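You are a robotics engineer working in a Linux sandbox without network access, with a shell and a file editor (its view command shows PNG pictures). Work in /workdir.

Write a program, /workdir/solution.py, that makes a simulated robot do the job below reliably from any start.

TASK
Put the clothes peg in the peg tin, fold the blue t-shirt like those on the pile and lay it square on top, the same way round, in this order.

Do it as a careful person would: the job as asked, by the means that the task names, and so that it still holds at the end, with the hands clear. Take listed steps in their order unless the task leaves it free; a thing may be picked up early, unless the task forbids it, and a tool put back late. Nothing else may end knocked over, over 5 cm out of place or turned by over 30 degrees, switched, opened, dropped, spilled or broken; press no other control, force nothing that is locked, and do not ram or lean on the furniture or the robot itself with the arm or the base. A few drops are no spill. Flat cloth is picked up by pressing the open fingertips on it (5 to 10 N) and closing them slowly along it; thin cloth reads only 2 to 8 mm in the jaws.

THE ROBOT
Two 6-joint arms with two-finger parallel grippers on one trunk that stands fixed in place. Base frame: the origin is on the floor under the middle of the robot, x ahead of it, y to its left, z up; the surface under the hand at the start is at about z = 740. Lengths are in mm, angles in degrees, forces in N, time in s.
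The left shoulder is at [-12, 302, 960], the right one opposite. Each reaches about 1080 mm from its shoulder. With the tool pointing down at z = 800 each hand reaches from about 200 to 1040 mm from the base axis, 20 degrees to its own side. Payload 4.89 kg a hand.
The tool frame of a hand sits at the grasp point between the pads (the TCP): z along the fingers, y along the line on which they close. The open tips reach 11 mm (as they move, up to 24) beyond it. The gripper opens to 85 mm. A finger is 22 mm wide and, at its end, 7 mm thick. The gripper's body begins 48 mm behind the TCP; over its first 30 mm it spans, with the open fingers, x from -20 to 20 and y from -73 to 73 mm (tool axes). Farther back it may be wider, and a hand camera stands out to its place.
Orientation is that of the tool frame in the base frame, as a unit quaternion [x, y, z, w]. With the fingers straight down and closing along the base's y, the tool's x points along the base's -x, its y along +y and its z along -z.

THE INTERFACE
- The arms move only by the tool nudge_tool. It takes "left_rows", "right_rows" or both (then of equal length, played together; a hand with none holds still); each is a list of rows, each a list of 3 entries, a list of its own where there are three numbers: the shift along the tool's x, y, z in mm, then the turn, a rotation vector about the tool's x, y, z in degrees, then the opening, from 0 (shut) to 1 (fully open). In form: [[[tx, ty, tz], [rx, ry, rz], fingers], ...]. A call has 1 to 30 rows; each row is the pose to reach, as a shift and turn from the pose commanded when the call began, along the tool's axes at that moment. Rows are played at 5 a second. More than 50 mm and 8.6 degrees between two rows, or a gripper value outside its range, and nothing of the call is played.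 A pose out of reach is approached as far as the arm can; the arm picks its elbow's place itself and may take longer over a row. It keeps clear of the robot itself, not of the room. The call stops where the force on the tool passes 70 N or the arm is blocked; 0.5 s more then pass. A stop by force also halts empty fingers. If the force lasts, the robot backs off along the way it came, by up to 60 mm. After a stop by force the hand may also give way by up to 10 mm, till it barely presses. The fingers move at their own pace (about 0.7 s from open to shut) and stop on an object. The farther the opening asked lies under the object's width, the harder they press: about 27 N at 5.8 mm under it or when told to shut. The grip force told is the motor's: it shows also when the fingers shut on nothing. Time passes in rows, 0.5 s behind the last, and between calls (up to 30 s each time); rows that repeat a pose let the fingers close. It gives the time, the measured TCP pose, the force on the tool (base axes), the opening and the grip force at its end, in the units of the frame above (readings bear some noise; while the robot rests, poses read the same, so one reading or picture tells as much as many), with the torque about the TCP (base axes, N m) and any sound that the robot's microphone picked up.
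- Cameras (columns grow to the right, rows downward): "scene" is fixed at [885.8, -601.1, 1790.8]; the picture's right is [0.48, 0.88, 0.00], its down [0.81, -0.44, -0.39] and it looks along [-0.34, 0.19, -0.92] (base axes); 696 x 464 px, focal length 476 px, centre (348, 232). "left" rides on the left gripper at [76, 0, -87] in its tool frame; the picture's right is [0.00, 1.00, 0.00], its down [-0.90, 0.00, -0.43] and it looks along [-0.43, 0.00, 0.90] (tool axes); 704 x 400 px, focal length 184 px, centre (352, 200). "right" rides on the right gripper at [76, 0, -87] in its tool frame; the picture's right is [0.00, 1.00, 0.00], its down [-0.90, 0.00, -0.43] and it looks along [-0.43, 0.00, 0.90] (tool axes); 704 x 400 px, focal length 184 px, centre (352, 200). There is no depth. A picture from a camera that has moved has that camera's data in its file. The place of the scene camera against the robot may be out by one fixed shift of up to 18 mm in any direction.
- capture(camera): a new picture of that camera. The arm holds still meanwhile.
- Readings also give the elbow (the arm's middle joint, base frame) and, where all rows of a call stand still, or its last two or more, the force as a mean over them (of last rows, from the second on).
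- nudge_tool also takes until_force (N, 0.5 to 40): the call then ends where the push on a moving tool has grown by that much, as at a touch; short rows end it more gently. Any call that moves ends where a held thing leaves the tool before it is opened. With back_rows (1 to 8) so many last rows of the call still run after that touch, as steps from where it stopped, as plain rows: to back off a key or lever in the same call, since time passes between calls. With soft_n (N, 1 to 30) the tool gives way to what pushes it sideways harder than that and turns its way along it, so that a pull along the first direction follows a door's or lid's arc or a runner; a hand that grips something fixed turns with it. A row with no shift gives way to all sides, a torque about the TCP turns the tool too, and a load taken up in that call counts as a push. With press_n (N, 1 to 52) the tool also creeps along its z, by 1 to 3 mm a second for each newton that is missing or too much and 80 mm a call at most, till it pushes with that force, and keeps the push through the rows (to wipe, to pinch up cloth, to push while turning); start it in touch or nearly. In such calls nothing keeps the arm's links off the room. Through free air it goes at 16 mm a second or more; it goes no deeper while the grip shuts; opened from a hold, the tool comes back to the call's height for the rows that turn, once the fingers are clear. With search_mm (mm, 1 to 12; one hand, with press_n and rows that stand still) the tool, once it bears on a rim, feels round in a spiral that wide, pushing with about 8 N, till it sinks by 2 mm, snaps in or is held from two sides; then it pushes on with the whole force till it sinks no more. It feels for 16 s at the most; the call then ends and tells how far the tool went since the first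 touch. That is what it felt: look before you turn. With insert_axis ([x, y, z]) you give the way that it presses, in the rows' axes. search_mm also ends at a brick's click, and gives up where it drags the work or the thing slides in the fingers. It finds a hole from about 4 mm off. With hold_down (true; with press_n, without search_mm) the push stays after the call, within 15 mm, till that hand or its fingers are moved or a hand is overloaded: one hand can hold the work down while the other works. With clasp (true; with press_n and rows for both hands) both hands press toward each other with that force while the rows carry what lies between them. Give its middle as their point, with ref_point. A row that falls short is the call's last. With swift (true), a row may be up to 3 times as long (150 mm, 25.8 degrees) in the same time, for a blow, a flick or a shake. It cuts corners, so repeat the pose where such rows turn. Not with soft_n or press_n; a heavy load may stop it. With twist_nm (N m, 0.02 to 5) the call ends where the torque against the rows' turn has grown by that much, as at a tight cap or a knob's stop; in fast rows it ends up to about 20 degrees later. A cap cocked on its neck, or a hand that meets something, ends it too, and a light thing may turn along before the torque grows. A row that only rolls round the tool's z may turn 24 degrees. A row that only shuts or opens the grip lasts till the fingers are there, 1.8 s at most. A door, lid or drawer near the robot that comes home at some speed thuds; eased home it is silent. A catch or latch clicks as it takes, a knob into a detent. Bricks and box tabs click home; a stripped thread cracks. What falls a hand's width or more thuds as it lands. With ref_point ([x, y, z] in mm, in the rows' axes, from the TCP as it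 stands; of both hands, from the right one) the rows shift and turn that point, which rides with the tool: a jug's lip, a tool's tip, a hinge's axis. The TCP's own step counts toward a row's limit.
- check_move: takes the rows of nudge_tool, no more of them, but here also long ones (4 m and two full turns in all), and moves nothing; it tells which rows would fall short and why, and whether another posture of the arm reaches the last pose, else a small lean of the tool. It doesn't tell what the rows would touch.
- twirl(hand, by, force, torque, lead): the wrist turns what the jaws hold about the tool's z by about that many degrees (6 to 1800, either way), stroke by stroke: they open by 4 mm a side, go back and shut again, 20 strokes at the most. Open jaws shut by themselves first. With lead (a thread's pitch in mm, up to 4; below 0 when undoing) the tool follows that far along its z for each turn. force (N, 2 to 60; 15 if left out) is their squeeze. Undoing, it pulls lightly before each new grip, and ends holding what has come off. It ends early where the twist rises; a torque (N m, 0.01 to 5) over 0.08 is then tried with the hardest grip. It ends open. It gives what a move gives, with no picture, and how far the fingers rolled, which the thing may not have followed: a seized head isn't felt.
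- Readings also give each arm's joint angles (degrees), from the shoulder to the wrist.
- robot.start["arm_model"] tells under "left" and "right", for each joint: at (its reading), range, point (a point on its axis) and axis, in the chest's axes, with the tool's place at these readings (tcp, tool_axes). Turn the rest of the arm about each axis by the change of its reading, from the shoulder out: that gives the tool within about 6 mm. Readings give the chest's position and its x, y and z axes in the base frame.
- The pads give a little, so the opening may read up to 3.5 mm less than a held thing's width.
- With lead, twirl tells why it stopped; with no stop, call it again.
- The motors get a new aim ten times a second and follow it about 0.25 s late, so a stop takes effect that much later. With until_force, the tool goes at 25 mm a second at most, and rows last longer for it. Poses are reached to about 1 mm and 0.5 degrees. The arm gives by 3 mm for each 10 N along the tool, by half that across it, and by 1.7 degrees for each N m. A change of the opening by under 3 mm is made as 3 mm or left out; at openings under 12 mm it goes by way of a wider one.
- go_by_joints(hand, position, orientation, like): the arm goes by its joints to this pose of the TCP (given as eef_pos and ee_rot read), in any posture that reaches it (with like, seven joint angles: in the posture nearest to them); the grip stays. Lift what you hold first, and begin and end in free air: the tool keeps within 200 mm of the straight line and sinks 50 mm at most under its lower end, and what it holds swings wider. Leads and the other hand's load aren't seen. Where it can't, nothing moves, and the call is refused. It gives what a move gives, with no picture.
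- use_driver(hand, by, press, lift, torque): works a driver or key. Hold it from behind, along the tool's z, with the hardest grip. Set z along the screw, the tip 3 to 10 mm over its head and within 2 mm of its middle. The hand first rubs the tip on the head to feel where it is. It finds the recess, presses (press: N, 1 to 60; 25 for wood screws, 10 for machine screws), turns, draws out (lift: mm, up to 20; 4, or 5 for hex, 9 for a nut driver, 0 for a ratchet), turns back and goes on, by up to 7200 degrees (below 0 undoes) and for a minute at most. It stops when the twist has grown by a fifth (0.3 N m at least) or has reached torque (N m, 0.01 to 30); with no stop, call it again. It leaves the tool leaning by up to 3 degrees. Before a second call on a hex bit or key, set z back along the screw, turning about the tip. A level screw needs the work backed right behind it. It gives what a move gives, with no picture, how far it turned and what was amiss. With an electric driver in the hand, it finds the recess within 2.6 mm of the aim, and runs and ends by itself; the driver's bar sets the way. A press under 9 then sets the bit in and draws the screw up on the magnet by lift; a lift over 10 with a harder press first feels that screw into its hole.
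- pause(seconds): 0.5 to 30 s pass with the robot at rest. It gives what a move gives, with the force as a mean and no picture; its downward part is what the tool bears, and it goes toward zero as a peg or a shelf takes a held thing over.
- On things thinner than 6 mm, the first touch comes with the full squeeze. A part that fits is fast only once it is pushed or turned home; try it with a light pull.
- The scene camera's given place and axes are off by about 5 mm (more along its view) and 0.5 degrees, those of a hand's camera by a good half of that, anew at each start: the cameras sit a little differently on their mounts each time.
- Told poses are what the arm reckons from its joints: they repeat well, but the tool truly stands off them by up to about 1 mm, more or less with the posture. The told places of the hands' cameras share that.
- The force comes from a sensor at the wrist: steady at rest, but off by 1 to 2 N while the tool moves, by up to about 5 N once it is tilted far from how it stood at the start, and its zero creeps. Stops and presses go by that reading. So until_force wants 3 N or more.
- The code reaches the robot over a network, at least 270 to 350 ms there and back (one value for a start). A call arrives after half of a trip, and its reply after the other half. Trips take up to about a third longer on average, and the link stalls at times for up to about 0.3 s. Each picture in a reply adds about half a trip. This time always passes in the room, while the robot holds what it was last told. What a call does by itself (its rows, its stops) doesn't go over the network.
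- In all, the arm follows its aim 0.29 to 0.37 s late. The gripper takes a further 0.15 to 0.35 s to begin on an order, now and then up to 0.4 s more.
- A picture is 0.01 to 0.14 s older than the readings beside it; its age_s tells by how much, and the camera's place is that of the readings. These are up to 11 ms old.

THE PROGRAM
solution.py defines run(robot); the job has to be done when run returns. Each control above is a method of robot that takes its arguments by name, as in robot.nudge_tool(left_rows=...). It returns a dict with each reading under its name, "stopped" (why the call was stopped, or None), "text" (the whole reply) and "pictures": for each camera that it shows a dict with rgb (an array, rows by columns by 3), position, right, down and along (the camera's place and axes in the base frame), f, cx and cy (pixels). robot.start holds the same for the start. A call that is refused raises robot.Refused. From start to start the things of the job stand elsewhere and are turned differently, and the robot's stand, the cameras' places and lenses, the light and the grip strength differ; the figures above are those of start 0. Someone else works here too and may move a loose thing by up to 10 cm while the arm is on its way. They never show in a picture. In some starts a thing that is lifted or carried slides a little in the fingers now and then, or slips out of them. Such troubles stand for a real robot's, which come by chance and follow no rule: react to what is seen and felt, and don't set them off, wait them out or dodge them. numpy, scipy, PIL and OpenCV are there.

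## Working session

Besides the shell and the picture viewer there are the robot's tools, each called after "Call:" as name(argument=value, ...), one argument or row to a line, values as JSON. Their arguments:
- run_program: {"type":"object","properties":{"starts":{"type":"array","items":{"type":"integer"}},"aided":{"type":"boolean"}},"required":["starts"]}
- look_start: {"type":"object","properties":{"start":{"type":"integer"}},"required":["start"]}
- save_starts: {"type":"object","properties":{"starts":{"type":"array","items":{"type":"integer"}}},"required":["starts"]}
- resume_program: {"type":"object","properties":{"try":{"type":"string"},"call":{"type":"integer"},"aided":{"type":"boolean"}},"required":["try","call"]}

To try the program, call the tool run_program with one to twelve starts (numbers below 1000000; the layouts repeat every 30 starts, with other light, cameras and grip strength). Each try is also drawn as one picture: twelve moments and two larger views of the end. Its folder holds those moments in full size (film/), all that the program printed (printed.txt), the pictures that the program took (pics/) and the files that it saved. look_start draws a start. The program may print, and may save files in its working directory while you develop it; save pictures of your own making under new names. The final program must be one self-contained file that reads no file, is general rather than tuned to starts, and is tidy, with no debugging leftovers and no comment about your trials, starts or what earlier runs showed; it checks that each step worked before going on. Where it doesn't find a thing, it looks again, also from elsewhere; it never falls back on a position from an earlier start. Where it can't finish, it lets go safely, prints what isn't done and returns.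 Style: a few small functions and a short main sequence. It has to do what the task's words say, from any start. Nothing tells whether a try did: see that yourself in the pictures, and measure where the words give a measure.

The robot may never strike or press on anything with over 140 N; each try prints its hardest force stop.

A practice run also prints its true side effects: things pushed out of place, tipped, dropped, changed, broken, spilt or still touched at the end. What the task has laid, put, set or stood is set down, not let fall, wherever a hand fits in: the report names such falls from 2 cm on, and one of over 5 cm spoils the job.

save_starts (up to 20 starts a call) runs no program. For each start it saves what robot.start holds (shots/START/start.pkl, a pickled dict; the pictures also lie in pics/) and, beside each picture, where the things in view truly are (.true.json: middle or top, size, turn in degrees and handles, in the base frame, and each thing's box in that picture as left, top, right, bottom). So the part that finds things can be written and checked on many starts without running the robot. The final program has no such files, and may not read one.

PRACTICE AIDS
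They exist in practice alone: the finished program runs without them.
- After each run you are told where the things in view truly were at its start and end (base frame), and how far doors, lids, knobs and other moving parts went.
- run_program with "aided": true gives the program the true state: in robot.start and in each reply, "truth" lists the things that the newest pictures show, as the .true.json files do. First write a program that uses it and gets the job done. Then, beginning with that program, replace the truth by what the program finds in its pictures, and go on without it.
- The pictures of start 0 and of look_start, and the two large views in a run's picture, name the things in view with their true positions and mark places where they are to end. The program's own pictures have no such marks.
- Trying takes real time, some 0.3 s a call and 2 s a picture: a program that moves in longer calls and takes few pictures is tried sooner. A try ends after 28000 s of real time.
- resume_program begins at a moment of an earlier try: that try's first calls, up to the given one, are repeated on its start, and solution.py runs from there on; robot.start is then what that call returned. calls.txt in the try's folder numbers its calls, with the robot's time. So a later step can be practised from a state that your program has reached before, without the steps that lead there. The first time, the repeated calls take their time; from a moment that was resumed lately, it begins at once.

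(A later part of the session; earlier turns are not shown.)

Call:
run_program(
  starts=[8,9,12,15,16,17,19,20,21,22,23,24],
  aided=true,
)

```text
start 8: the program ran to its end; ended at 620 s after 219 calls; force stops 0; side effects: none; picture: runs/026_start8/film.png
truly, at the start (base frame, mm): clothes peg middle [549.0, -54.0, 748.0], turned -94.0 degrees; peg tin middle [714.0, -789.0, 765.0], turned -82.0 degrees; blue t-shirt middle [561.0, -371.0, 772.0], its own corners (two of the hem, then the upper outer ends) [[482.0, -375.0, 741.0], [554.0, -367.0, 741.0], [610.0, -469.0, 741.0], [506.0, -294.0, 741.0]], the middle of its top edge [645.0, -394.0, 745.0], 20% lying open; folded t-shirt middle [497.0, -801.0, 771.0], turned -93.0 degrees; folded t-shirt middle [499.0, -803.0, 750.0], turned -94.0 degrees
truly, at the end (base frame, mm): clothes peg middle [714.0, -792.0, 752.0], turned -179.0 degrees; peg tin middle [714.0, -789.0, 765.0], turned -82.0 degrees; blue t-shirt middle [506.0, -796.0, 794.0], its own corners (two of the hem, then the upper outer ends) [[590.0, -719.0, 794.0], [600.0, -892.0, 775.0], [564.0, -750.0, 799.0], [553.0, -809.0, 786.0]], the middle of its top edge [618.0, -767.0, 778.0], 30% lying open; folded t-shirt middle [501.0, -799.0, 771.0], turned -84.0 degrees; folded t-shirt middle [507.0, -791.0, 750.0], turned -84.0 degrees
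truly, parts that move: radio tuning knob turns from 0 (shut) to 270 (open) degrees: 0 at the start, 0 to 0 on the way, 0 at the end; radio volume knob turns from 0 (shut) to 270 (open) degrees: 0 at the start, 0 to 0 on the way, 0 at the end
Setback: the first side is not folded straight
Setback: the shirt does not lie neatly on the pile
Setback: the right hand caught no cloth
Setback: the right hand caught no cloth
Setback: the right hand caught no cloth
Setback: the right hand caught no cloth
Setback: the pile is not back in its place
Setback: the right hand caught no cloth
Setback: the right hand caught no cloth
Setback: the right hand caught no cloth
Setback: the right hand caught no cloth
Setback: the pile is not back in its place
Setback: the right hand caught no cloth
Setback: the right hand caught no cloth
Setback: the right hand caught no cloth
Setback: the right hand caught no cloth
Setback: the pile is not back in its place
Setback: dev time cap
Setback: dev time cap
Not done: the t-shirt does not lie neatly folded on the pile.

start 9: the program ran to its end; ended at 1015 s after 292 calls; force stops 1, the hardest at 70 N; side effects: none; picture: runs/026_start9/film.png
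truly, at the start (base frame, mm): clothes peg middle [538.0, -91.0, 748.0], turned -68.0 degrees; peg tin middle [702.0, -794.0, 765.0], turned -86.0 degrees; blue t-shirt middle [561.0, -371.0, 772.0], its own corners (two of the hem, then the upper outer ends) [[482.0, -375.0, 741.0], [554.0, -367.0, 741.0], [610.0, -469.0, 741.0], [506.0, -294.0, 741.0]], the middle of its top edge [645.0, -394.0, 745.0], 20% lying open; coffee jug middle [827.0, 200.0, 975.0], turned 0.0 degrees; folded t-shirt middle [485.0, -788.0, 771.0], turned -90.0 degrees; folded t-shirt middle [487.0, -787.0, 750.0], turned -91.0 degrees; radio tuning knob middle [949.0, 141.0, 956.0], turned to 0.0 degrees (shut 0.0, open 270.0); radio volume knob middle [949.0, 188.0, 956.0], turned to 0.0 degrees (shut 0.0, open 270.0)
truly, at the end (base frame, mm): clothes peg middle [705.0, -792.0, 752.0], turned 0.0 degrees; peg tin middle [702.0, -794.0, 765.0], turned -86.0 degrees; blue t-shirt middle [490.0, -774.0, 796.0], its own corners (two of the hem, then the upper outer ends) [[554.0, -674.0, 788.0], [595.0, -787.0, 785.0], [521.0, -710.0, 806.0], [527.0, -783.0, 787.0]], the middle of its top edge [590.0, -734.0, 783.0], 27% lying open; folded t-shirt middle [514.0, -778.0, 771.0], turned -69.0 degrees; folded t-shirt middle [513.0, -772.0, 750.0], turned -65.0 degrees
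truly, parts that move: radio tuning knob turns from 0 (shut) to 270 (open) degrees: 0 at the start, 0 to 0 on the way, 0 at the end; radio volume knob turns from 0 (shut) to 270 (open) degrees: 0 at the start, 0 to 0 on the way, 0 at the end
Setback: the shirt does not lie flat
Setback: the shirt does not lie neatly on the pile
Setback: dev time cap
Setback: dev time cap
Setback: dev time cap
Setback: dev time cap
Setback: dev time cap
Setback: stopped in row 6 (right hand): the force on the tool passed its limit at 70 N (the readings are from after the stop); the commanded pose is now the measured one
Not done: the t-shirt does not lie neatly folded on the pile.

start 12: the program ran to its end; ended at 849 s after 248 calls; force stops 0; side effects: none; picture: runs/026_start12/film.png
truly, at the start (base frame, mm): clothes peg middle [530.0, -92.0, 748.0], turned -84.0 degrees; peg tin middle [719.0, -794.0, 765.0], turned -106.0 degrees; blue t-shirt middle [557.0, -367.0, 774.0], its own corners (two of the hem, then the upper outer ends) [[565.0, -323.0, 741.0], [585.0, -374.0, 742.0], [567.0, -483.0, 741.0], [500.0, -327.0, 741.0]], the middle of its top edge [557.0, -397.0, 796.0], 18% lying open
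truly, at the end (base frame, mm): clothes peg middle [716.0, -794.0, 752.0], turned -2.0 degrees; peg tin middle [719.0, -794.0, 765.0], turned -106.0 degrees; blue t-shirt middle [457.0, -259.0, 757.0], its own corners (two of the hem, then the upper outer ends) [[442.0, -460.0, 742.0], [599.0, -397.0, 754.0], [446.0, -307.0, 767.0], [474.0, -208.0, 764.0]], the middle of its top edge [435.0, -160.0, 780.0], 37% lying open
truly, parts that move: radio tuning knob turns from 0 (shut) to 270 (open) degrees: 0 at the start, 0 to 0 on the way, 0 at the end; radio volume knob turns from 0 (shut) to 270 (open) degrees: 0 at the start, 0 to 0 on the way, 0 at the end
Setback: the left hand fell short
Setback: the first side is not folded straight
Setback: the first side is not folded straight
Setback: the shirt does not lie flat
Setback: dev time cap
Setback: dev time cap
Setback: dev time cap
Not done: the t-shirt does not lie neatly folded on the pile.

start 15: the program ran to its end; ended at 668 s after 225 calls; force stops 0; side effects: none; picture: runs/026_start15/film.png
truly, at the start (base frame, mm): clothes peg middle [556.0, -124.0, 748.0], turned -99.0 degrees; peg tin middle [721.0, -758.0, 765.0], turned -93.0 degrees; blue t-shirt middle [561.0, -371.0, 772.0], its own corners (two of the hem, then the upper outer ends) [[482.0, -375.0, 741.0], [554.0, -367.0, 741.0], [610.0, -469.0, 741.0], [506.0, -294.0, 741.0]], the middle of its top edge [645.0, -394.0, 745.0], 20% lying open; folded t-shirt middle [502.0, -775.0, 771.0], turned -93.0 degrees; folded t-shirt middle [504.0, -777.0, 750.0], turned -94.0 degrees
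truly, at the end (base frame, mm): clothes peg middle [724.0, -757.0, 752.0], turned 178.0 degrees; peg tin middle [721.0, -758.0, 765.0], turned -93.0 degrees; blue t-shirt middle [466.0, -771.0, 797.0], its own corners (two of the hem, then the upper outer ends) [[543.0, -734.0, 786.0], [490.0, -845.0, 791.0], [494.0, -792.0, 796.0], [493.0, -771.0, 807.0]], the middle of its top edge [575.0, -805.0, 783.0], 28% lying open; folded t-shirt middle [496.0, -769.0, 771.0], turned -101.0 degrees; folded t-shirt middle [497.0, -777.0, 750.0], turned -101.0 degrees
truly, parts that move: radio tuning knob turns from 0 (shut) to 270 (open) degrees: 0 at the start, 0 to 0 on the way, 0 at the end; radio volume knob turns from 0 (shut) to 270 (open) degrees: 0 at the start, 0 to 0 on the way, 0 at the end
Setback: the peg is not where it was
Setback: the peg is not where it was
Setback: the peg is not where it was
Setback: the left hand fell short
Setback: the shirt does not lie neatly on the pile
Setback: dev time cap
Setback: dev time cap
Setback: dev time cap
Setback: dev time cap
Setback: dev time cap
Not done: the t-shirt does not lie neatly folded on the pile.

start 16: the program ran to its end; ended at 712 s after 220 calls; force stops 0; side effects: tee pile was pushed out of place; picture: runs/026_start16/film.png
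truly, at the start (base frame, mm): clothes peg middle [541.0, -74.0, 748.0], turned -98.0 degrees; peg tin middle [698.0, -735.0, 765.0], turned -77.0 degrees; blue t-shirt middle [559.0, -393.0, 774.0], its own corners (two of the hem, then the upper outer ends) [[551.0, -437.0, 741.0], [531.0, -386.0, 742.0], [548.0, -277.0, 741.0], [616.0, -433.0, 741.0]], the middle of its top edge [559.0, -364.0, 796.0], 18% lying open; folded t-shirt middle [489.0, -809.0, 771.0], turned -91.0 degrees; folded t-shirt middle [491.0, -809.0, 750.0], turned -92.0 degrees; coffee jug middle [827.0, 200.0, 975.0], turned 0.0 degrees
truly, at the end (base frame, mm): clothes peg middle [700.0, -737.0, 752.0], turned -178.0 degrees; peg tin middle [698.0, -735.0, 765.0], turned -77.0 degrees; blue t-shirt middle [410.0, -781.0, 791.0], its own corners (two of the hem, then the upper outer ends) [[545.0, -763.0, 742.0], [402.0, -905.0, 783.0], [469.0, -793.0, 791.0], [456.0, -843.0, 790.0]], the middle of its top edge [482.0, -865.0, 781.0], 31% lying open; folded t-shirt middle [407.0, -778.0, 771.0], turned -135.0 degrees; folded t-shirt middle [406.0, -776.0, 750.0], turned -135.0 degrees
truly, parts that move: radio tuning knob turns from 0 (shut) to 270 (open) degrees: 0 at the start, 0 to 0 on the way, 0 at the end; radio volume knob turns from 0 (shut) to 270 (open) degrees: 0 at the start, 0 to 0 on the way, 0 at the end
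Setback: the left hand fell short
Setback: the last fold is not square
Setback: the shirt does not lie neatly on the pile
Setback: dev time cap
Setback: dev time cap
Setback: dev time cap
Setback: dev time cap
Not done: the t-shirt does not lie neatly folded on the pile.

start 17: the program ran to its end; ended at 637 s after 212 calls; force stops 0; side effects: none; picture: runs/026_start17/film.png
truly, at the start (base frame, mm): clothes peg middle [530.0, -88.0, 748.0], turned -103.0 degrees; peg tin middle [708.0, -759.0, 765.0], turned -86.0 degrees; blue t-shirt middle [559.0, -393.0, 774.0], its own corners (two of the hem, then the upper outer ends) [[551.0, -437.0, 741.0], [531.0, -386.0, 742.0], [548.0, -277.0, 741.0], [616.0, -433.0, 741.0]], the middle of its top edge [559.0, -364.0, 796.0], 18% lying open; folded t-shirt middle [506.0, -827.0, 771.0], turned -90.0 degrees; folded t-shirt middle [508.0, -826.0, 750.0], turned -91.0 degrees; coffee jug middle [827.0, 200.0, 975.0], turned 0.0 degrees
truly, at the end (base frame, mm): clothes peg middle [709.0, -758.0, 752.0], turned -180.0 degrees; peg tin middle [708.0, -759.0, 765.0], turned -86.0 degrees; blue t-shirt middle [523.0, -847.0, 795.0], its own corners (two of the hem, then the upper outer ends) [[600.0, -756.0, 786.0], [605.0, -905.0, 783.0], [550.0, -872.0, 794.0], [567.0, -868.0, 799.0]], the middle of its top edge [631.0, -807.0, 783.0], 29% lying open; folded t-shirt middle [536.0, -835.0, 771.0], turned -80.0 degrees; folded t-shirt middle [536.0, -810.0, 750.0], turned -75.0 degrees
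truly, parts that move: radio tuning knob turns from 0 (shut) to 270 (open) degrees: 0 at the start, 0 to 0 on the way, 0 at the end; radio volume knob turns from 0 (shut) to 270 (open) degrees: 0 at the start, 0 to 0 on the way, 0 at the end
Setback: the peg was missed
Setback: the left hand fell short
Setback: the shirt does not lie neatly on the pile
Setback: the right hand caught no cloth
Setback: the right hand caught no cloth
Setback: the right hand caught no cloth
Setback: the right hand caught no cloth
Setback: the pile is not back in its place
Setback: dev time cap
Setback: dev time cap
Setback: dev time cap
Setback: dev time cap
Not done: the t-shirt does not lie neatly folded on the pile.

start 19: the program ran to its end; ended at 639 s after 242 calls; force stops 0; side effects: none; picture: runs/026_start19/film.png
truly, at the start (base frame, mm): clothes peg middle [510.0, -99.0, 748.0], turned -62.0 degrees; peg tin middle [716.0, -811.0, 765.0], turned -64.0 degrees; blue t-shirt middle [559.0, -393.0, 774.0], its own corners (two of the hem, then the upper outer ends) [[551.0, -437.0, 741.0], [531.0, -386.0, 742.0], [548.0, -277.0, 741.0], [616.0, -433.0, 741.0]], the middle of its top edge [559.0, -364.0, 796.0], 18% lying open; folded t-shirt middle [487.0, -816.0, 771.0], turned -91.0 degrees; folded t-shirt middle [489.0, -817.0, 750.0], turned -92.0 degrees; coffee jug middle [827.0, 200.0, 975.0], turned 0.0 degrees
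truly, at the end (base frame, mm): clothes peg middle [720.0, -809.0, 752.0], turned 0.0 degrees; peg tin middle [716.0, -811.0, 765.0], turned -64.0 degrees; blue t-shirt middle [478.0, -804.0, 794.0], its own corners (two of the hem, then the upper outer ends) [[578.0, -745.0, 783.0], [551.0, -877.0, 783.0], [500.0, -788.0, 786.0], [523.0, -826.0, 796.0]], the middle of its top edge [597.0, -793.0, 783.0], 29% lying open; folded t-shirt middle [487.0, -810.0, 771.0], turned -90.0 degrees; folded t-shirt middle [491.0, -808.0, 750.0], turned -91.0 degrees
truly, parts that move: radio tuning knob turns from 0 (shut) to 270 (open) degrees: 0 at the start, 0 to 0 on the way, 0 at the end; radio volume knob turns from 0 (shut) to 270 (open) degrees: 0 at the start, 0 to 0 on the way, 0 at the end
Setback: the shirt does not lie neatly on the pile
Setback: the right hand caught no cloth
Setback: the right hand caught no cloth
Setback: the right hand caught no cloth
Setback: the right hand caught no cloth
Setback: the pile is not back in its place
Setback: the right hand caught no cloth
Setback: the right hand caught no cloth
Setback: the right hand caught no cloth
Setback: the right hand caught no cloth
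Setback: the pile is not back in its place
Setback: the right hand caught no cloth
Setback: the right hand caught no cloth
Setback: the right hand caught no cloth
Setback: the right hand caught no cloth
Setback: the pile is not back in its place
Setback: the right hand caught no cloth
Setback: the right hand caught no cloth
Setback: the right hand caught no cloth
Setback: the right hand caught no cloth
Setback: the pile is not back in its place
Setback: the right hand caught no cloth
Setback: the right hand caught no cloth
Setback: the right hand caught no cloth
Setback: the right hand caught no cloth
Setback: the pile is not back in its place
Setback: dev time cap
Not done: the t-shirt does not lie neatly folded on the pile.

start 20: the program ran to its end; ended at 727 s after 222 calls; force stops 0; side effects: none; picture: runs/026_start20/film.png
truly, at the start (base frame, mm): clothes peg middle [540.0, -130.0, 748.0], turned -87.0 degrees; peg tin middle [723.0, -793.0, 765.0], turned -107.0 degrees; blue t-shirt middle [559.0, -393.0, 774.0], its own corners (two of the hem, then the upper outer ends) [[551.0, -437.0, 741.0], [531.0, -386.0, 742.0], [548.0, -277.0, 741.0], [616.0, -433.0, 741.0]], the middle of its top edge [559.0, -364.0, 796.0], 18% lying open; folded t-shirt middle [503.0, -809.0, 771.0], turned -89.0 degrees; coffee jug middle [827.0, 200.0, 975.0], turned 0.0 degrees; folded t-shirt middle [506.0, -808.0, 750.0], turned -90.0 degrees; radio tuning knob middle [949.0, 141.0, 956.0], turned to 0.0 degrees (shut 0.0, open 270.0)
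truly, at the end (base frame, mm): clothes peg middle [725.0, -792.0, 752.0], turned 0.0 degrees; peg tin middle [723.0, -793.0, 765.0], turned -107.0 degrees; blue t-shirt middle [513.0, -791.0, 795.0], its own corners (two of the hem, then the upper outer ends) [[598.0, -705.0, 791.0], [604.0, -868.0, 784.0], [526.0, -760.0, 804.0], [553.0, -798.0, 786.0]], the middle of its top edge [613.0, -748.0, 789.0], 29% lying open; folded t-shirt middle [530.0, -802.0, 771.0], turned -79.0 degrees; folded t-shirt middle [533.0, -787.0, 750.0], turned -77.0 degrees
truly, parts that move: radio tuning knob turns from 0 (shut) to 270 (open) degrees: 0 at the start, 0 to 0 on the way, 0 at the end; radio volume knob turns from 0 (shut) to 270 (open) degrees: 0 at the start, 0 to 0 on the way, 0 at the end
Setback: the left hand fell short
Setback: the first side is not folded straight
Setback: the shirt does not lie neatly on the pile
Setback: dev time cap
Setback: dev time cap
Setback: dev time cap
Setback: dev time cap
Not done: the t-shirt does not lie neatly folded on the pile.

start 21: the program ran to its end; ended at 808 s after 250 calls; force stops 0; side effects: none; picture: runs/026_start21/film.png
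truly, at the start (base frame, mm): clothes peg middle [523.0, -80.0, 748.0], turned -68.0 degrees; peg tin middle [703.0, -722.0, 765.0], turned -110.0 degrees; blue t-shirt middle [559.0, -393.0, 774.0], its own corners (two of the hem, then the upper outer ends) [[551.0, -437.0, 741.0], [531.0, -386.0, 742.0], [548.0, -277.0, 741.0], [616.0, -433.0, 741.0]], the middle of its top edge [559.0, -364.0, 796.0], 18% lying open; folded t-shirt middle [485.0, -794.0, 771.0], turned -90.0 degrees; folded t-shirt middle [487.0, -794.0, 750.0], turned -91.0 degrees
truly, at the end (base frame, mm): clothes peg middle [701.0, -720.0, 752.0], turned 2.0 degrees; peg tin middle [703.0, -722.0, 765.0], turned -110.0 degrees; blue t-shirt middle [475.0, -790.0, 795.0], its own corners (two of the hem, then the upper outer ends) [[571.0, -739.0, 786.0], [540.0, -855.0, 783.0], [506.0, -790.0, 788.0], [520.0, -824.0, 804.0]], the middle of its top edge [591.0, -791.0, 787.0], 28% lying open; folded t-shirt middle [490.0, -790.0, 771.0], turned -93.0 degrees; folded t-shirt middle [491.0, -793.0, 750.0], turned -94.0 degrees
truly, parts that move: radio tuning knob turns from 0 (shut) to 270 (open) degrees: 0 at the start, 0 to 0 on the way, 0 at the end; radio volume knob turns from 0 (shut) to 270 (open) degrees: 0 at the start, 0 to 0 on the way, 0 at the end
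Setback: the left hand fell short
Setback: the first side is not folded straight
Setback: the last fold is not square
Setback: the shirt does not lie neatly on the pile
Setback: dev time cap
Setback: dev time cap
Setback: dev time cap
Not done: the t-shirt does not lie neatly folded on the pile.

start 22: the program ran to its end; ended at 751 s after 226 calls; force stops 0; side effects: none; picture: runs/026_start22/film.png
truly, at the start (base frame, mm): clothes peg middle [548.0, -106.0, 748.0], turned -117.0 degrees; peg tin middle [721.0, -720.0, 765.0], turned -84.0 degrees; blue t-shirt middle [561.0, -371.0, 772.0], its own corners (two of the hem, then the upper outer ends) [[482.0, -375.0, 741.0], [554.0, -367.0, 741.0], [610.0, -469.0, 741.0], [506.0, -294.0, 741.0]], the middle of its top edge [645.0, -394.0, 745.0], 20% lying open; coffee jug middle [827.0, 200.0, 975.0], turned 0.0 degrees; folded t-shirt middle [510.0, -828.0, 771.0], turned -91.0 degrees; folded t-shirt middle [512.0, -829.0, 750.0], turned -92.0 degrees
truly, at the end (base frame, mm): clothes peg middle [723.0, -721.0, 752.0], turned -178.0 degrees; peg tin middle [721.0, -720.0, 765.0], turned -84.0 degrees; blue t-shirt middle [573.0, -195.0, 765.0], its own corners (two of the hem, then the upper outer ends) [[636.0, -232.0, 742.0], [590.0, -70.0, 744.0], [621.0, -162.0, 752.0], [607.0, -234.0, 798.0]], the middle of its top edge [505.0, -235.0, 763.0], 21% lying open
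truly, parts that move: radio tuning knob turns from 0 (shut) to 270 (open) degrees: 0 at the start, 0 to 0 on the way, 0 at the end; radio volume knob turns from 0 (shut) to 270 (open) degrees: 0 at the start, 0 to 0 on the way, 0 at the end
Setback: stopped in row 12 (right hand): the held thing left the tool; the commanded pose is now the measured one
Setback: the left hand fell short
Setback: the shirt's outline is not where it should be
Setback: stopped in row 9 (right hand): the held thing left the tool; the commanded pose is now the measured one
Setback: dev time cap
Setback: dev time cap
Setback: dev time cap
Not done: the t-shirt does not lie neatly folded on the pile.

start 23: the program ran to its end; ended at 627 s after 221 calls; force stops 0; side effects: none; picture: runs/026_start23/film.png
truly, at the start (base frame, mm): clothes peg middle [548.0, -120.0, 748.0], turned -127.0 degrees; peg tin middle [719.0, -764.0, 765.0], turned -91.0 degrees; blue t-shirt middle [561.0, -371.0, 772.0], its own corners (two of the hem, then the upper outer ends) [[482.0, -375.0, 741.0], [554.0, -367.0, 741.0], [610.0, -469.0, 741.0], [506.0, -294.0, 741.0]], the middle of its top edge [645.0, -394.0, 745.0], 20% lying open; coffee jug middle [827.0, 200.0, 975.0], turned 0.0 degrees; folded t-shirt middle [498.0, -809.0, 771.0], turned -83.0 degrees
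truly, at the end (base frame, mm): clothes peg middle [718.0, -765.0, 752.0], turned -180.0 degrees; peg tin middle [719.0, -764.0, 765.0], turned -91.0 degrees; blue t-shirt middle [497.0, -802.0, 797.0], its own corners (two of the hem, then the upper outer ends) [[543.0, -711.0, 790.0], [589.0, -845.0, 785.0], [549.0, -754.0, 810.0], [503.0, -746.0, 808.0]], the middle of its top edge [603.0, -770.0, 782.0], 27% lying open; folded t-shirt middle [500.0, -812.0, 771.0], turned -74.0 degrees; folded t-shirt middle [505.0, -799.0, 750.0], turned -76.0 degrees
truly, parts that move: radio tuning knob turns from 0 (shut) to 270 (open) degrees: 0 at the start, 0 to 0 on the way, 0 at the end; radio volume knob turns from 0 (shut) to 270 (open) degrees: 0 at the start, 0 to 0 on the way, 0 at the end
Setback: stopped in row 25 (right hand): the held thing left the tool; the commanded pose is now the measured one
Setback: the shirt does not lie neatly on the pile
Setback: the right hand caught no cloth
Setback: the right hand caught no cloth
Setback: the right hand caught no cloth
Setback: the right hand caught no cloth
Setback: the pile is not back in its place
Setback: the right hand caught no cloth
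Setback: the right hand caught no cloth
Setback: the right hand caught no cloth
Setback: the right hand caught no cloth
Setback: the pile is not back in its place
Setback: the right hand caught no cloth
Setback: the right hand caught no cloth
Setback: the right hand caught no cloth
Setback: the right hand caught no cloth
Setback: the pile is not back in its place
Setback: dev time cap
Setback: dev time cap
Setback: dev time cap
Not done: the t-shirt does not lie neatly folded on the pile.

start 24: the program ran to its end; ended at 620 s after 225 calls; force stops 0; side effects: none; picture: runs/026_start24/film.png
truly, at the start (base frame, mm): clothes peg middle [551.0, -130.0, 748.0], turned -88.0 degrees; peg tin middle [718.0, -768.0, 765.0], turned -68.0 degrees; blue t-shirt middle [555.0, -389.0, 772.0], its own corners (two of the hem, then the upper outer ends) [[634.0, -385.0, 741.0], [562.0, -393.0, 741.0], [506.0, -291.0, 741.0], [610.0, -466.0, 741.0]], the middle of its top edge [470.0, -366.0, 745.0], 21% lying open; coffee jug middle [827.0, 200.0, 975.0], turned 0.0 degrees
truly, at the end (base frame, mm): clothes peg middle [722.0, -763.0, 752.0], turned 1.0 degrees; peg tin middle [718.0, -768.0, 765.0], turned -68.0 degrees; blue t-shirt middle [501.0, -815.0, 795.0], its own corners (two of the hem, then the upper outer ends) [[589.0, -730.0, 759.0], [552.0, -894.0, 796.0], [543.0, -818.0, 790.0], [592.0, -805.0, 783.0]], the middle of its top edge [609.0, -845.0, 780.0], 30% lying open; folded t-shirt middle [495.0, -819.0, 771.0], turned -92.0 degrees; folded t-shirt middle [500.0, -817.0, 750.0], turned -93.0 degrees
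truly, parts that move: radio tuning knob turns from 0 (shut) to 270 (open) degrees: 0 at the start, 0 to 0 on the way, 0 at the end; radio volume knob turns from 0 (shut) to 270 (open) degrees: 0 at the start, 0 to 0 on the way, 0 at the end
Setback: the peg was missed
Setback: the left hand fell short
Setback: the shirt does not lie neatly on the pile
Setback: the right hand caught no cloth
Setback: the right hand caught no cloth
Setback: the right hand caught no cloth
Setback: the right hand caught no cloth
Setback: the pile is not back in its place
Setback: the right hand caught no cloth
Setback: the right hand caught no cloth
Setback: the right hand caught no cloth
Setback: the right hand caught no cloth
Setback: the pile is not back in its place
Setback: dev time cap
Setback: dev time cap
Setback: dev time cap
Not done: the t-shirt does not lie neatly folded on the pile.
```

```bash
cd /workdir; ls; ls runs | tail -20; wc -l src/*; cat src/1_head.py src/2_see.py
```

```text
dev
pics
runs
shots
solution.py
src
start0
018_start10
019_start10
020_start10
021_start10
022_start10
023_start10
024_start10
025_start10
026_start12
026_start15
026_start16
026_start17
026_start19
026_start20
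026_start21
026_start22
026_start23
026_start24
026_start8
026_start9
   73 src/1_head.py
  180 src/2_see.py
  192 src/3_move.py
  362 src/4_task.py
   35 src/9_dev.py
  842 total
"""Puts the clothes peg in its tin, then folds the blue t-shirt and lays it on the pile.

The shirt is spread out in the air, folded on the table and set down with both hands. The left
arm cannot reach the pile, so the pile is slid within its reach and then back to its place.

Lengths are in mm and angles in degrees, in the base frame. A pose is (x, y, z, yaw, lean x,
lean y): at yaw 0 the jaws close along y, and the lean tilts the fingers from straight down.
"""
from contextlib import suppress
from itertools import product

import cv2
import numpy as np
from scipy.spatial.transform import Rotation

TABLE = 740.0
SIDEBOARD = np.array([(590, 58, 902), (750, 110, 1120)])  # top corners of it and of its things
HANDS = ("left", "right")
SIDE = {"left": 1, "right": -1}
SHOULDER = {"left": np.array([60.0, 420.0, 960.0]), "right": np.array([60.0, -420.0, 960.0])}
YAW_RANGE = {"left": (-150, 100), "right": (-110, 125)}
REACH = 800  # from shoulder to wrist
PARK = (420, 130, 1130, 0, 0, 0)
OVERVIEW = (620, -280, 1213, 0, 0, 0)

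CELL = 2.0
GRID = np.stack(np.meshgrid(np.arange(300, 1000, CELL), np.arange(-1000, 80, CELL), indexing="ij"), -1)
FINGER_ROW = 228  # below this row a hand camera sees its own fingers

# Half of the flat shirt, as (across from its middle, down from its neck points).
NECK, SEAM, SLEEVE, HEM = (54, 0), (141, 55), (243, 135), (151, 428)
HALF_SHIRT = np.array([(0, 13), NECK, SEAM, SLEEVE, (190, 195), (150, 190), HEM])
FOLDED_WIDTH, FOLDED_LENGTH = 188, 228
PILE_HEIGHT, LAID_HEIGHT = 42, 70  # without and with the blue shirt
HEM_WIDTH = 162  # the hidden half is folded narrower
CREASE = 202  # from the collar to the last fold; hanging the shirt from that fold adds the rest
TUCK = 8  # the extra lean of the hands that keeps the hanging shirt's flaps shut
# The sails and hull printed on a folded shirt, as (to the left, toward the collar) from its middle.
BOAT = ([(4, 7), (51, -65), (3, -65)], [(-2, -8), (-2, -65), (-45, -65)],
        [(52, -68), (-52, -68), (-38, -86), (38, -86)])


class Setback(Exception):
    """A step did not go as planned."""


def require(condition, complaint):
    if not condition:
        raise Setback(complaint)


def length(vector):
    return float(np.linalg.norm(vector))


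def unit(vector):
    return np.asarray(vector, float) / (length(vector) + 1e-9)


def heading(vector):
    return float(np.degrees(np.arctan2(vector[1], vector[0])))


def along(degrees):
    return np.array([np.cos(np.radians(degrees)), np.sin(np.radians(degrees))])


def left_of(vector):
    return np.array([-vector[1], vector[0]])


def wrap(degrees, period=360):
    return (degrees + period / 2) % period - period / 2


# ---------------------------------------------------------------------------------- seeing

def plan_view(picture, height):
    """The red, green and blue of a picture at the GRID's points on a level plane."""
    rays = np.dstack([GRID, np.full(GRID.shape[:2], height)]) - picture["position"]
    scale = picture["f"] / np.maximum(rays @ picture["along"], 1)
    columns = picture["cx"] - 0.5 + scale * (rays @ picture["right"])
    rows = picture["cy"] - 0.5 + scale * (rays @ picture["down"])
    rgb = np.asarray(picture["rgb"], np.float32)[:FINGER_ROW]
    plan = cv2.remap(rgb, columns.astype(np.float32), rows.astype(np.float32), cv2.INTER_LINEAR)
    return cv2.GaussianBlur(plan, (0, 0), 1).transpose(2, 0, 1)


def blobs(mask, least=100):
    """The mask's connected patches of at least that area, largest first, their holes filled."""
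    borders = cv2.findContours(mask.astype(np.uint8), cv2.RETR_EXTERNAL, cv2.CHAIN_APPROX_SIMPLE)[0]
    borders = [b for b in borders if cv2.contourArea(b) * CELL**2 >= least]
    return [cv2.fillPoly(np.zeros(mask.shape, np.uint8), [b], 1) > 0
            for b in sorted(borders, key=cv2.contourArea, reverse=True)]


def colours(picture, height):
    """Masks of what is navy, yellow and red on the blue table."""
    red, green, blue = plan_view(picture, height)
    bluish = (blue - red > 0.2 * (blue + 8)) & (blue > 22)
    require(bluish.sum() > 1000, "the table is not in view")
    table = cv2.fillConvexPoly(np.zeros(red.shape, np.uint8),
                               cv2.convexHull(cv2.findNonZero(blobs(bluish)[0].astype(np.uint8))), 1) > 0
    hue = (green - red) / np.maximum(blue - red, 1)
    navy = bluish & (hue < 0.62 * np.percentile(hue[bluish], 70))
    navy = cv2.morphologyEx(navy.astype(np.uint8), cv2.MORPH_OPEN, np.ones((3, 3))) > 0
    return {"navy": navy & table,
            "yellow": table & (green > 1.12 * blue + 4) & (red > 1.05 * blue) & (green > 0.66 * red),
            "red": table & (red > 1.25 * green + 4) & (red > 1.15 * blue) & (green < 1.5 * blue + 20)}


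def long_axis(points):
    """The direction in which points spread most, with their length and width."""
    spreads, directions = np.linalg.eigh(np.cov(points.T))
    return directions[:, 1], *np.sqrt(12 * spreads[::-1])


def find_sails(picture, height):
    return [GRID[b].mean(0) for b in blobs(colours(picture, height)["red"], 400) if b.sum() * CELL**2 < 2500]


def match_boat(red, sail, angle):
    """How well the printed boat fits round its red sail at that heading, and its shirt's middle."""
    axes = np.array([left_of(along(angle)), along(angle)])
    spots = sail + (np.dstack(np.meshgrid(np.arange(-55, 91), np.arange(-54, 76)))) @ axes
    cells = np.float32((spots - GRID[0, 0]) / CELL)
    stamp = np.zeros((110, 126), np.float32)
    for shape in BOAT:
        cv2.fillConvexPoly(stamp, np.int32(shape) + (63, 92), 1)
    fits = cv2.matchTemplate(cv2.remap(red, cells[..., 1], cells[..., 0], cv2.INTER_LINEAR), stamp, cv2.TM_CCOEFF_NORMED)
    _, fit, _, (column, row) = cv2.minMaxLoc(fits)
    return fit, angle, spots[row + 92, column + 63]


def find_pile(picture, height=TABLE + PILE_HEIGHT):
    """The middle of the pile and the way to its collar, from the print on its top shirt."""
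    red = plan_view(picture, height)[0]
    for sail in sorted(find_sails(picture, height), key=lambda sail: sail[1]):
        rough = max(match_boat(red, sail, angle)[:2] for angle in range(0, 360, 6))[1]
        fit, angle, middle = max(match_boat(red, sail, rough + turn) for turn in np.arange(-4, 4.1, 0.5))
        if fit > 0.7:
            return middle, along(angle)
    return None


def find_pegs(picture, height=TABLE + 14):
    """Yellow things of a peg's size as (middle, heading), those least like a shirt's print first."""
    masks = colours(picture, height)
    sails = find_sails(picture, height)
    shirt = np.any(blobs(masks["navy"], 8000) + [np.zeros_like(masks["navy"])], axis=0)
    to_shirt = cv2.distanceTransform(np.uint8(~shirt), cv2.DIST_L2, 3)
    pegs = []
    yellow = cv2.morphologyEx(masks["yellow"].astype(np.uint8), cv2.MORPH_CLOSE, np.ones((5, 5)))
    for blob in sorted(blobs(yellow, 300), key=lambda b: -to_shirt[b].min()):
        points = GRID[blob]
        axis, size, width = long_axis(points)
        ends = np.percentile(points @ axis, (1, 99))
        middle = points.mean(0) + axis * (ends.mean() - points.mean(0) @ axis)
        printed = shirt[blob].mean() > 0.5 or any(length(middle - sail) < 65 for sail in sails)
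        if 45 < size < 90 and width < 36 and not printed:
            pegs.append((middle, heading(axis)))
    return pegs


def find_tin(picture):
    """The middle of the round red tin's rim, or None."""
    for blob in blobs(colours(picture, TABLE + 50)["red"], 4000):
        middle, radius = cv2.minEnclosingCircle(GRID[blob].astype(np.float32))
        if 40 < radius < 90:
            return np.array(middle)
    return None


def find_shirt(picture, height=TABLE + 4):
    """The mask of the navy shirt, or None."""
    return next(iter(blobs(colours(picture, height)["navy"], 8000)), None)


def corner(points, direction, near=None, within=60):
    """The point that lies farthest in a direction, of those near a place if one is given."""
    if near is not None:
        points = points[np.linalg.norm(points - near, axis=1) < within]
    require(len(points), "the shirt's outline is not where it should be")
    return points[np.argmax(points @ direction)]


def inside_corner(points, tip, depth=18):
    """Where to pinch a corner of the cloth, and the heading of the ridge to raise there."""
    inward = unit(points[np.linalg.norm(points - tip, axis=1) < 45].mean(0) - tip)
    return tip + depth * inward, heading(inward)


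def edge_point(points, start, direction):
    """Where a line from `start` leaves the cloth."""
    on_line = points[abs((points - start) @ left_of(direction)) < 4]
    return start + direction * ((corner(on_line, direction) - start) @ direction)


def outline(mask, down):
    """A folded shirt's axis from collar to hem, its collar end, length and side edges."""
    require(mask is not None, "the shirt is not to be seen")
    points = GRID[cv2.morphologyEx(np.uint8(mask), cv2.MORPH_CLOSE, np.ones((25, 1))) > 0]
    for _ in range(2):
        depth, offset = points @ down, points @ left_of(down)
        rows = np.arange(depth.min() + 50, depth.max() - 25, 6)
        require(len(rows) > 8, "the shirt is bunched up")
        edges = np.array([np.percentile(offset[abs(depth - row) < 3], (0, 100)) for row in rows])
        slope, middle = np.polyfit(rows - depth.min(), edges.mean(1), 1)
        top, down = depth.min() * down + middle * left_of(down), unit(down + slope * left_of(down))
    return down, top, np.ptp(depth), edges - edges.mean()


class Shirt:
    """The shirt's pattern fitted to its outline.

    Cloth turned over at the near edge is left out, and pleats may shorten the pattern.
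    """

    def __init__(self, mask):
        self.points = GRID[mask]
        spread = self.points - self.points.mean(0)
        self.outward = min((along(a) for a in range(145, 216)), key=lambda n: (spread @ n).max())
        self.near_edge = np.percentile(self.points @ self.outward, 99.5)
        weights = np.where(mask, 1, np.where(GRID @ self.outward < self.near_edge - 10, -1, -0.1))
        weights = np.pad(weights[::2, ::2], 120, constant_values=-0.1).astype(np.float32)
        pattern = np.vstack([HALF_SHIRT, HALF_SHIRT[::-1] * (-1, 1)])
        best = 0
        for angle, stretch in product(range(0, 360, 3), (1, 0.92, 0.84)):
            down = along(angle)
            cells = (pattern - (0, 210)) @ np.array([left_of(down), stretch * down]) / (2 * CELL) + 70
            stamp = cv2.fillPoly(np.zeros((141, 141), np.float32), [np.int32(cells[:, ::-1].round())], 1)
            _, score, _, place = cv2.minMaxLoc(cv2.matchTemplate(weights, stamp, cv2.TM_CCORR))
            if score > best:
                best, self.down, self.stretch = score, down, stretch
                self.origin = GRID[0, 0] + (np.array(place[::-1]) - 50) * 2 * CELL - 210 * stretch * down
        self.match = best / mask[::2, ::2].sum()
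        self.openness = mask.sum() * CELL**2 / cv2.contourArea(np.float32(pattern))
        self.across = left_of(self.down) * (1 if left_of(self.down) @ self.outward < 0 else -1)

    def place(self, spot, side=1):
        return self.origin + side * spot[0] * self.across + spot[1] * self.stretch * self.down

    def hem(self, side=1):
        return corner(self.points, side * self.across + self.down, self.place(HEM, side), 80)

    def sleeve(self, side=1):
        return corner(self.points, side * self.across - 0.35 * self.down, self.place(SLEEVE, side), 130)

    def shoulder(self, side=1):
        return edge_point(self.points, self.place((SEAM[0] - 8, SEAM[1]), side), -self.down)

    def neck(self, side=1):
        return corner(self.points, 0.15 * side * self.across - self.down, self.place(NECK, side), 45)
```

```bash
cd /workdir; cat src/3_move.py
```

```text
# ---------------------------------------------------------------------------------- moving

def rotation(pose):
    lean = Rotation.from_rotvec([pose[5], -pose[4], 0], degrees=True)
    return lean * Rotation.from_euler("z", pose[3], degrees=True) * Rotation.from_quat([0, 1, 0, 0])


def arm_shape(hand, pose):
    """Balls (x, y, z, radius) that cover an arm, and its stretch from shoulder to wrist."""
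    camera_side, closing, axis = rotation(pose).as_matrix().T
    tcp = np.asarray(pose[:3], float)
    wrist3 = tcp - 242 * axis
    out = (wrist3 - SHOULDER[hand])[:2]
    ahead = along(heading(out) + SIDE[hand] * np.degrees(np.arcsin(min(1, 127 / length(out)))))
    across = np.append(left_of(ahead), 0)
    wrist2 = wrist3 - 100 * unit(np.cross(axis, across))
    wrist1 = wrist2 + 127 * SIDE[hand] * across
    stretch = length(wrist1 - SHOULDER[hand])
    rise = np.arcsin((wrist1 - SHOULDER[hand])[2] / stretch)
    rise += np.arccos(min(1, (stretch**2 + 425**2 - 392**2) / (2 * 425 * stretch)))
    elbow = SHOULDER[hand] + 425 * np.append(np.cos(rise) * ahead, np.sin(rise))
    chain = [(*tcp, 22), (*(tcp - 70 * axis), 38), (*(tcp - 140 * axis), 45),
             (*(tcp - 262 * axis), 55), (*wrist2, 60), (*wrist1, 55), (*elbow, 60)]
    links = [np.linspace(a, b, 5) for a, b in zip(chain, chain[1:])]
    knuckles = [(*(tcp + side * 45 * closing - 62 * axis), 24) for side in (-1, 1)]
    return np.vstack(links + knuckles + [(*(tcp + 76 * camera_side - 92 * axis), 32)]), stretch


def gap_between(balls, others):
    apart = np.linalg.norm(balls[:, None, :3] - others[None, :, :3], axis=2)
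    return (apart - balls[:, None, 3] - others[None, :, 3]).min()


def gap_to_sideboard(balls):
    outside = np.maximum((SIDEBOARD[:, None] - balls[:, :3]) * (1, 1, -1), 0)
    return (np.linalg.norm(outside, axis=2) - balls[:, 3]).min()


def reaching(hand, pose):
    """The pose, leaning away from its shoulder as far as the arm needs to get there."""
    pose = np.array(pose, float)
    while arm_shape(hand, pose)[1] > REACH - 15 and length(pose[4:]) < 55:
        pose[4:] += 2 * unit(pose[:2] - SHOULDER[hand][:2])
    return pose


def raised(pose, by):
    return np.asarray(pose, float) + [0, 0, by, 0, 0, 0]


class Arms:
    """Both arms, moved by poses in the base frame."""

    def __init__(self, robot):
        self.robot = robot
        self.state = robot.start
        self.opening = {hand: 1 for hand in HANDS}

    def pose(self, hand):
        turn = Rotation.from_quat(self.state[hand + "_ee_rot"])
        axis = turn.apply([0, 0, 1])
        lean = unit(axis[:2]) * np.degrees(np.arccos(np.clip(-axis[2], -1, 1)))
        upright = Rotation.from_rotvec([lean[1], -lean[0], 0], degrees=True).inv() * turn
        return np.array([*self.state[hand + "_eef_pos"], heading(upright.apply([-1, 0, 0])), *lean])

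    def line(self):
        """The level line from the right hand to the left."""
        return self.pose("left")[:2] - self.pose("right")[:2]

    def middle(self):
        return (self.pose("left")[:3] + self.pose("right")[:3]) / 2

    def holds(self, hand, least=1.5):
        return self.opening[hand] == 0 and self.state[hand + "_finger_gap"] > least

    def look(self, hand="right"):
        return self.robot.capture(camera=hand)["pictures"][hand]

    def play(self, paths, **options):
        """Plays equally long lists of (pose, opening); a stop that was not asked for is a setback."""
        for first in range(0, max(map(len, paths.values())), 30):
            rows = {}
            for hand, path in paths.items():
                now = self.pose(hand)
                back = rotation(now).inv()
                rows[hand + "_rows"] = [[back.apply(pose[:3] - now[:3]).tolist(),
                                         (back * rotation(pose)).as_rotvec(degrees=True).tolist(),
                                         float(opening)] for pose, opening in path[first:first + 30]]
            self.state = self.robot.nudge_tool(**rows, **options)
            self.opening.update({hand: rows[hand + "_rows"][-1][2] for hand in paths})
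            if "as much as was asked" in (self.state["stopped"] or ""):
                return
            require(not self.state["stopped"], self.state["stopped"])
            for hand, path in paths.items():
                short = length((self.pose(hand) - path[:first + 30][-1][0])[:3])
                require(short < 15 or "press_n" in options, f"the {hand} hand fell short")

    def move(self, ways, step=45, opening=None, **options):
        """Moves hands together through equally long lists of poses, by `step` mm a row at most."""
        ways = {hand: np.vstack([self.pose(hand), way]) for hand, way in ways.items()}
        legs = np.diff(list(ways.values()), axis=1)
        counts = np.maximum(np.linalg.norm(legs[..., :3], axis=2) / step,
                            np.linalg.norm(legs[..., 3:], axis=2) / 7.5).max(0).astype(int) + 1
        self.play({hand: [(pose, self.opening[hand] if opening is None else opening)
                          for a, b, count in zip(way, way[1:], counts)
                          for pose in np.linspace(a, b, count + 1)[1:]]
                   for hand, way in ways.items()}, **options)

    def jaws(self, hands, *openings, **options):
        self.play({hand: [(self.pose(hand), o) for o in openings] for hand in hands}, **options)


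def pinch_choices(hand, spot, ridge, ground, turn):
    """Reachable (cost, pose, balls) for a pinch that raises a ridge along about that heading."""
    low, high = YAW_RANGE[hand]
    choices = []
    for off in (0, -20, 20, -45, 45, 90):
        for yaw in wrap(ridge + off, 180) + np.array([-180, 0, 180]):
            for lean in (0, -10, 10, -17, 17, -25, 25, -34, 34) if low <= yaw <= high else ():
                pose = np.array([*spot, ground + 26 + abs(lean) / 8, yaw, *(lean * along(yaw))])
                balls, stretch = arm_shape(hand, pose)
                if max(stretch, arm_shape(hand, raised(pose, 60))[1]) < REACH and gap_to_sideboard(balls) > 15:
                    overturn = max(0, low - yaw - turn, yaw + turn - high)
                    choices.append((3 * abs(off) + lean**2 / 25 + overturn + abs(yaw) / 20, pose, balls))
    return choices


def plan_pinches(arms, spots, ridge=None, ground=TABLE, turn=0):
    """The best poses for pinching at {hand: spot}; two hands raise one ridge between them."""
    ridge = heading(spots["left"] - spots["right"]) if ridge is None else ridge
    choices = [pinch_choices(hand, spots[hand], ridge, ground, turn) if hand in spots
               else [(0, None, arm_shape(hand, arms.pose(hand))[0])] for hand in HANDS]
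    pairs = sorted(((a, b) for a in choices[0] for b in choices[1]), key=lambda p: p[0][0] + p[1][0])
    pair = next((p for p in pairs if gap_between(p[0][2], p[1][2]) > 35), None)
    require(pair, "the cloth is out of reach")
    return {hand: choice[1] for hand, choice in zip(HANDS, pair) if hand in spots}


def pinch(arms, poses, opening):
    """Presses the open fingertips on the cloth at {hand: pose} and closes them along it."""
    arms.move({h: [reaching(h, raised(p, 170)), raised(p, 50), p] for h, p in poses.items()},
              step=np.array([45, 45, 20]), opening=opening)
    arms.jaws(poses, opening, opening / 2, 0, 0, press_n=7)
    for hand in poses:
        require(arms.holds(hand), f"the {hand} hand caught no cloth")


def let_go(arms, hands=HANDS, opening=0.4, wipe=(0, 0)):
    """Opens the jaws and draws the hands up; on their way they can wipe the held edge down flat."""
    arms.jaws(hands, opening)
    ends = {h: arms.pose(h) + [*wipe, 0, 0, 0, 0] for h in hands}
    arms.move({h: [reaching(h, raised(ends[h], by)) for by in (0, 40, 170)] for h in hands},
              step=np.array([12, 20, 45]))


def carry(arms, way, width, tuck=None, **options):
    """Takes both hands, `width` apart, through (x, y, z, heading of their line) for their middle.

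    The hands stand upright or, with `tuck`, lean toward each other by that much more than now.
    """
    ways = {}
    for hand in HANDS:
        ways[hand] = []
        inward = 0 if tuck is None else max(5, -SIDE[hand] * arms.pose(hand)[4:] @ unit(arms.line())) + tuck
        for x, y, z, angle in way:
            yaw = np.clip(arms.pose(hand)[3] + wrap(angle - heading(arms.line())), *YAW_RANGE[hand])
            outward = SIDE[hand] * along(angle)
            ways[hand].append(reaching(hand, (*((x, y) + outward * width / 2), z, yaw, *(-inward * outward))))
    arms.move(ways, **options)


def overview(arms):
    arms.move({"left": [PARK], "right": [OVERVIEW]}, opening=1)
    return arms.look()


def look_down_on(arms, spot, height):
    """A picture from the right hand's camera, straight above a spot."""
    arms.move({"right": [(spot[0] + 76, spot[1], height, 0, 0, 0)]})
    return arms.look()


def search(arms, find, name):
    """What `find` sees from above the table or, failing that, from other places."""
    found = find(overview(arms))
    for spot in ((500, -600), (700, -150), (700, -750), (450, -150)):
        if found is None:
            found = find(look_down_on(arms, spot, 1150))
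    require(found is not None, f"the {name} is not to be seen")
    return found
```

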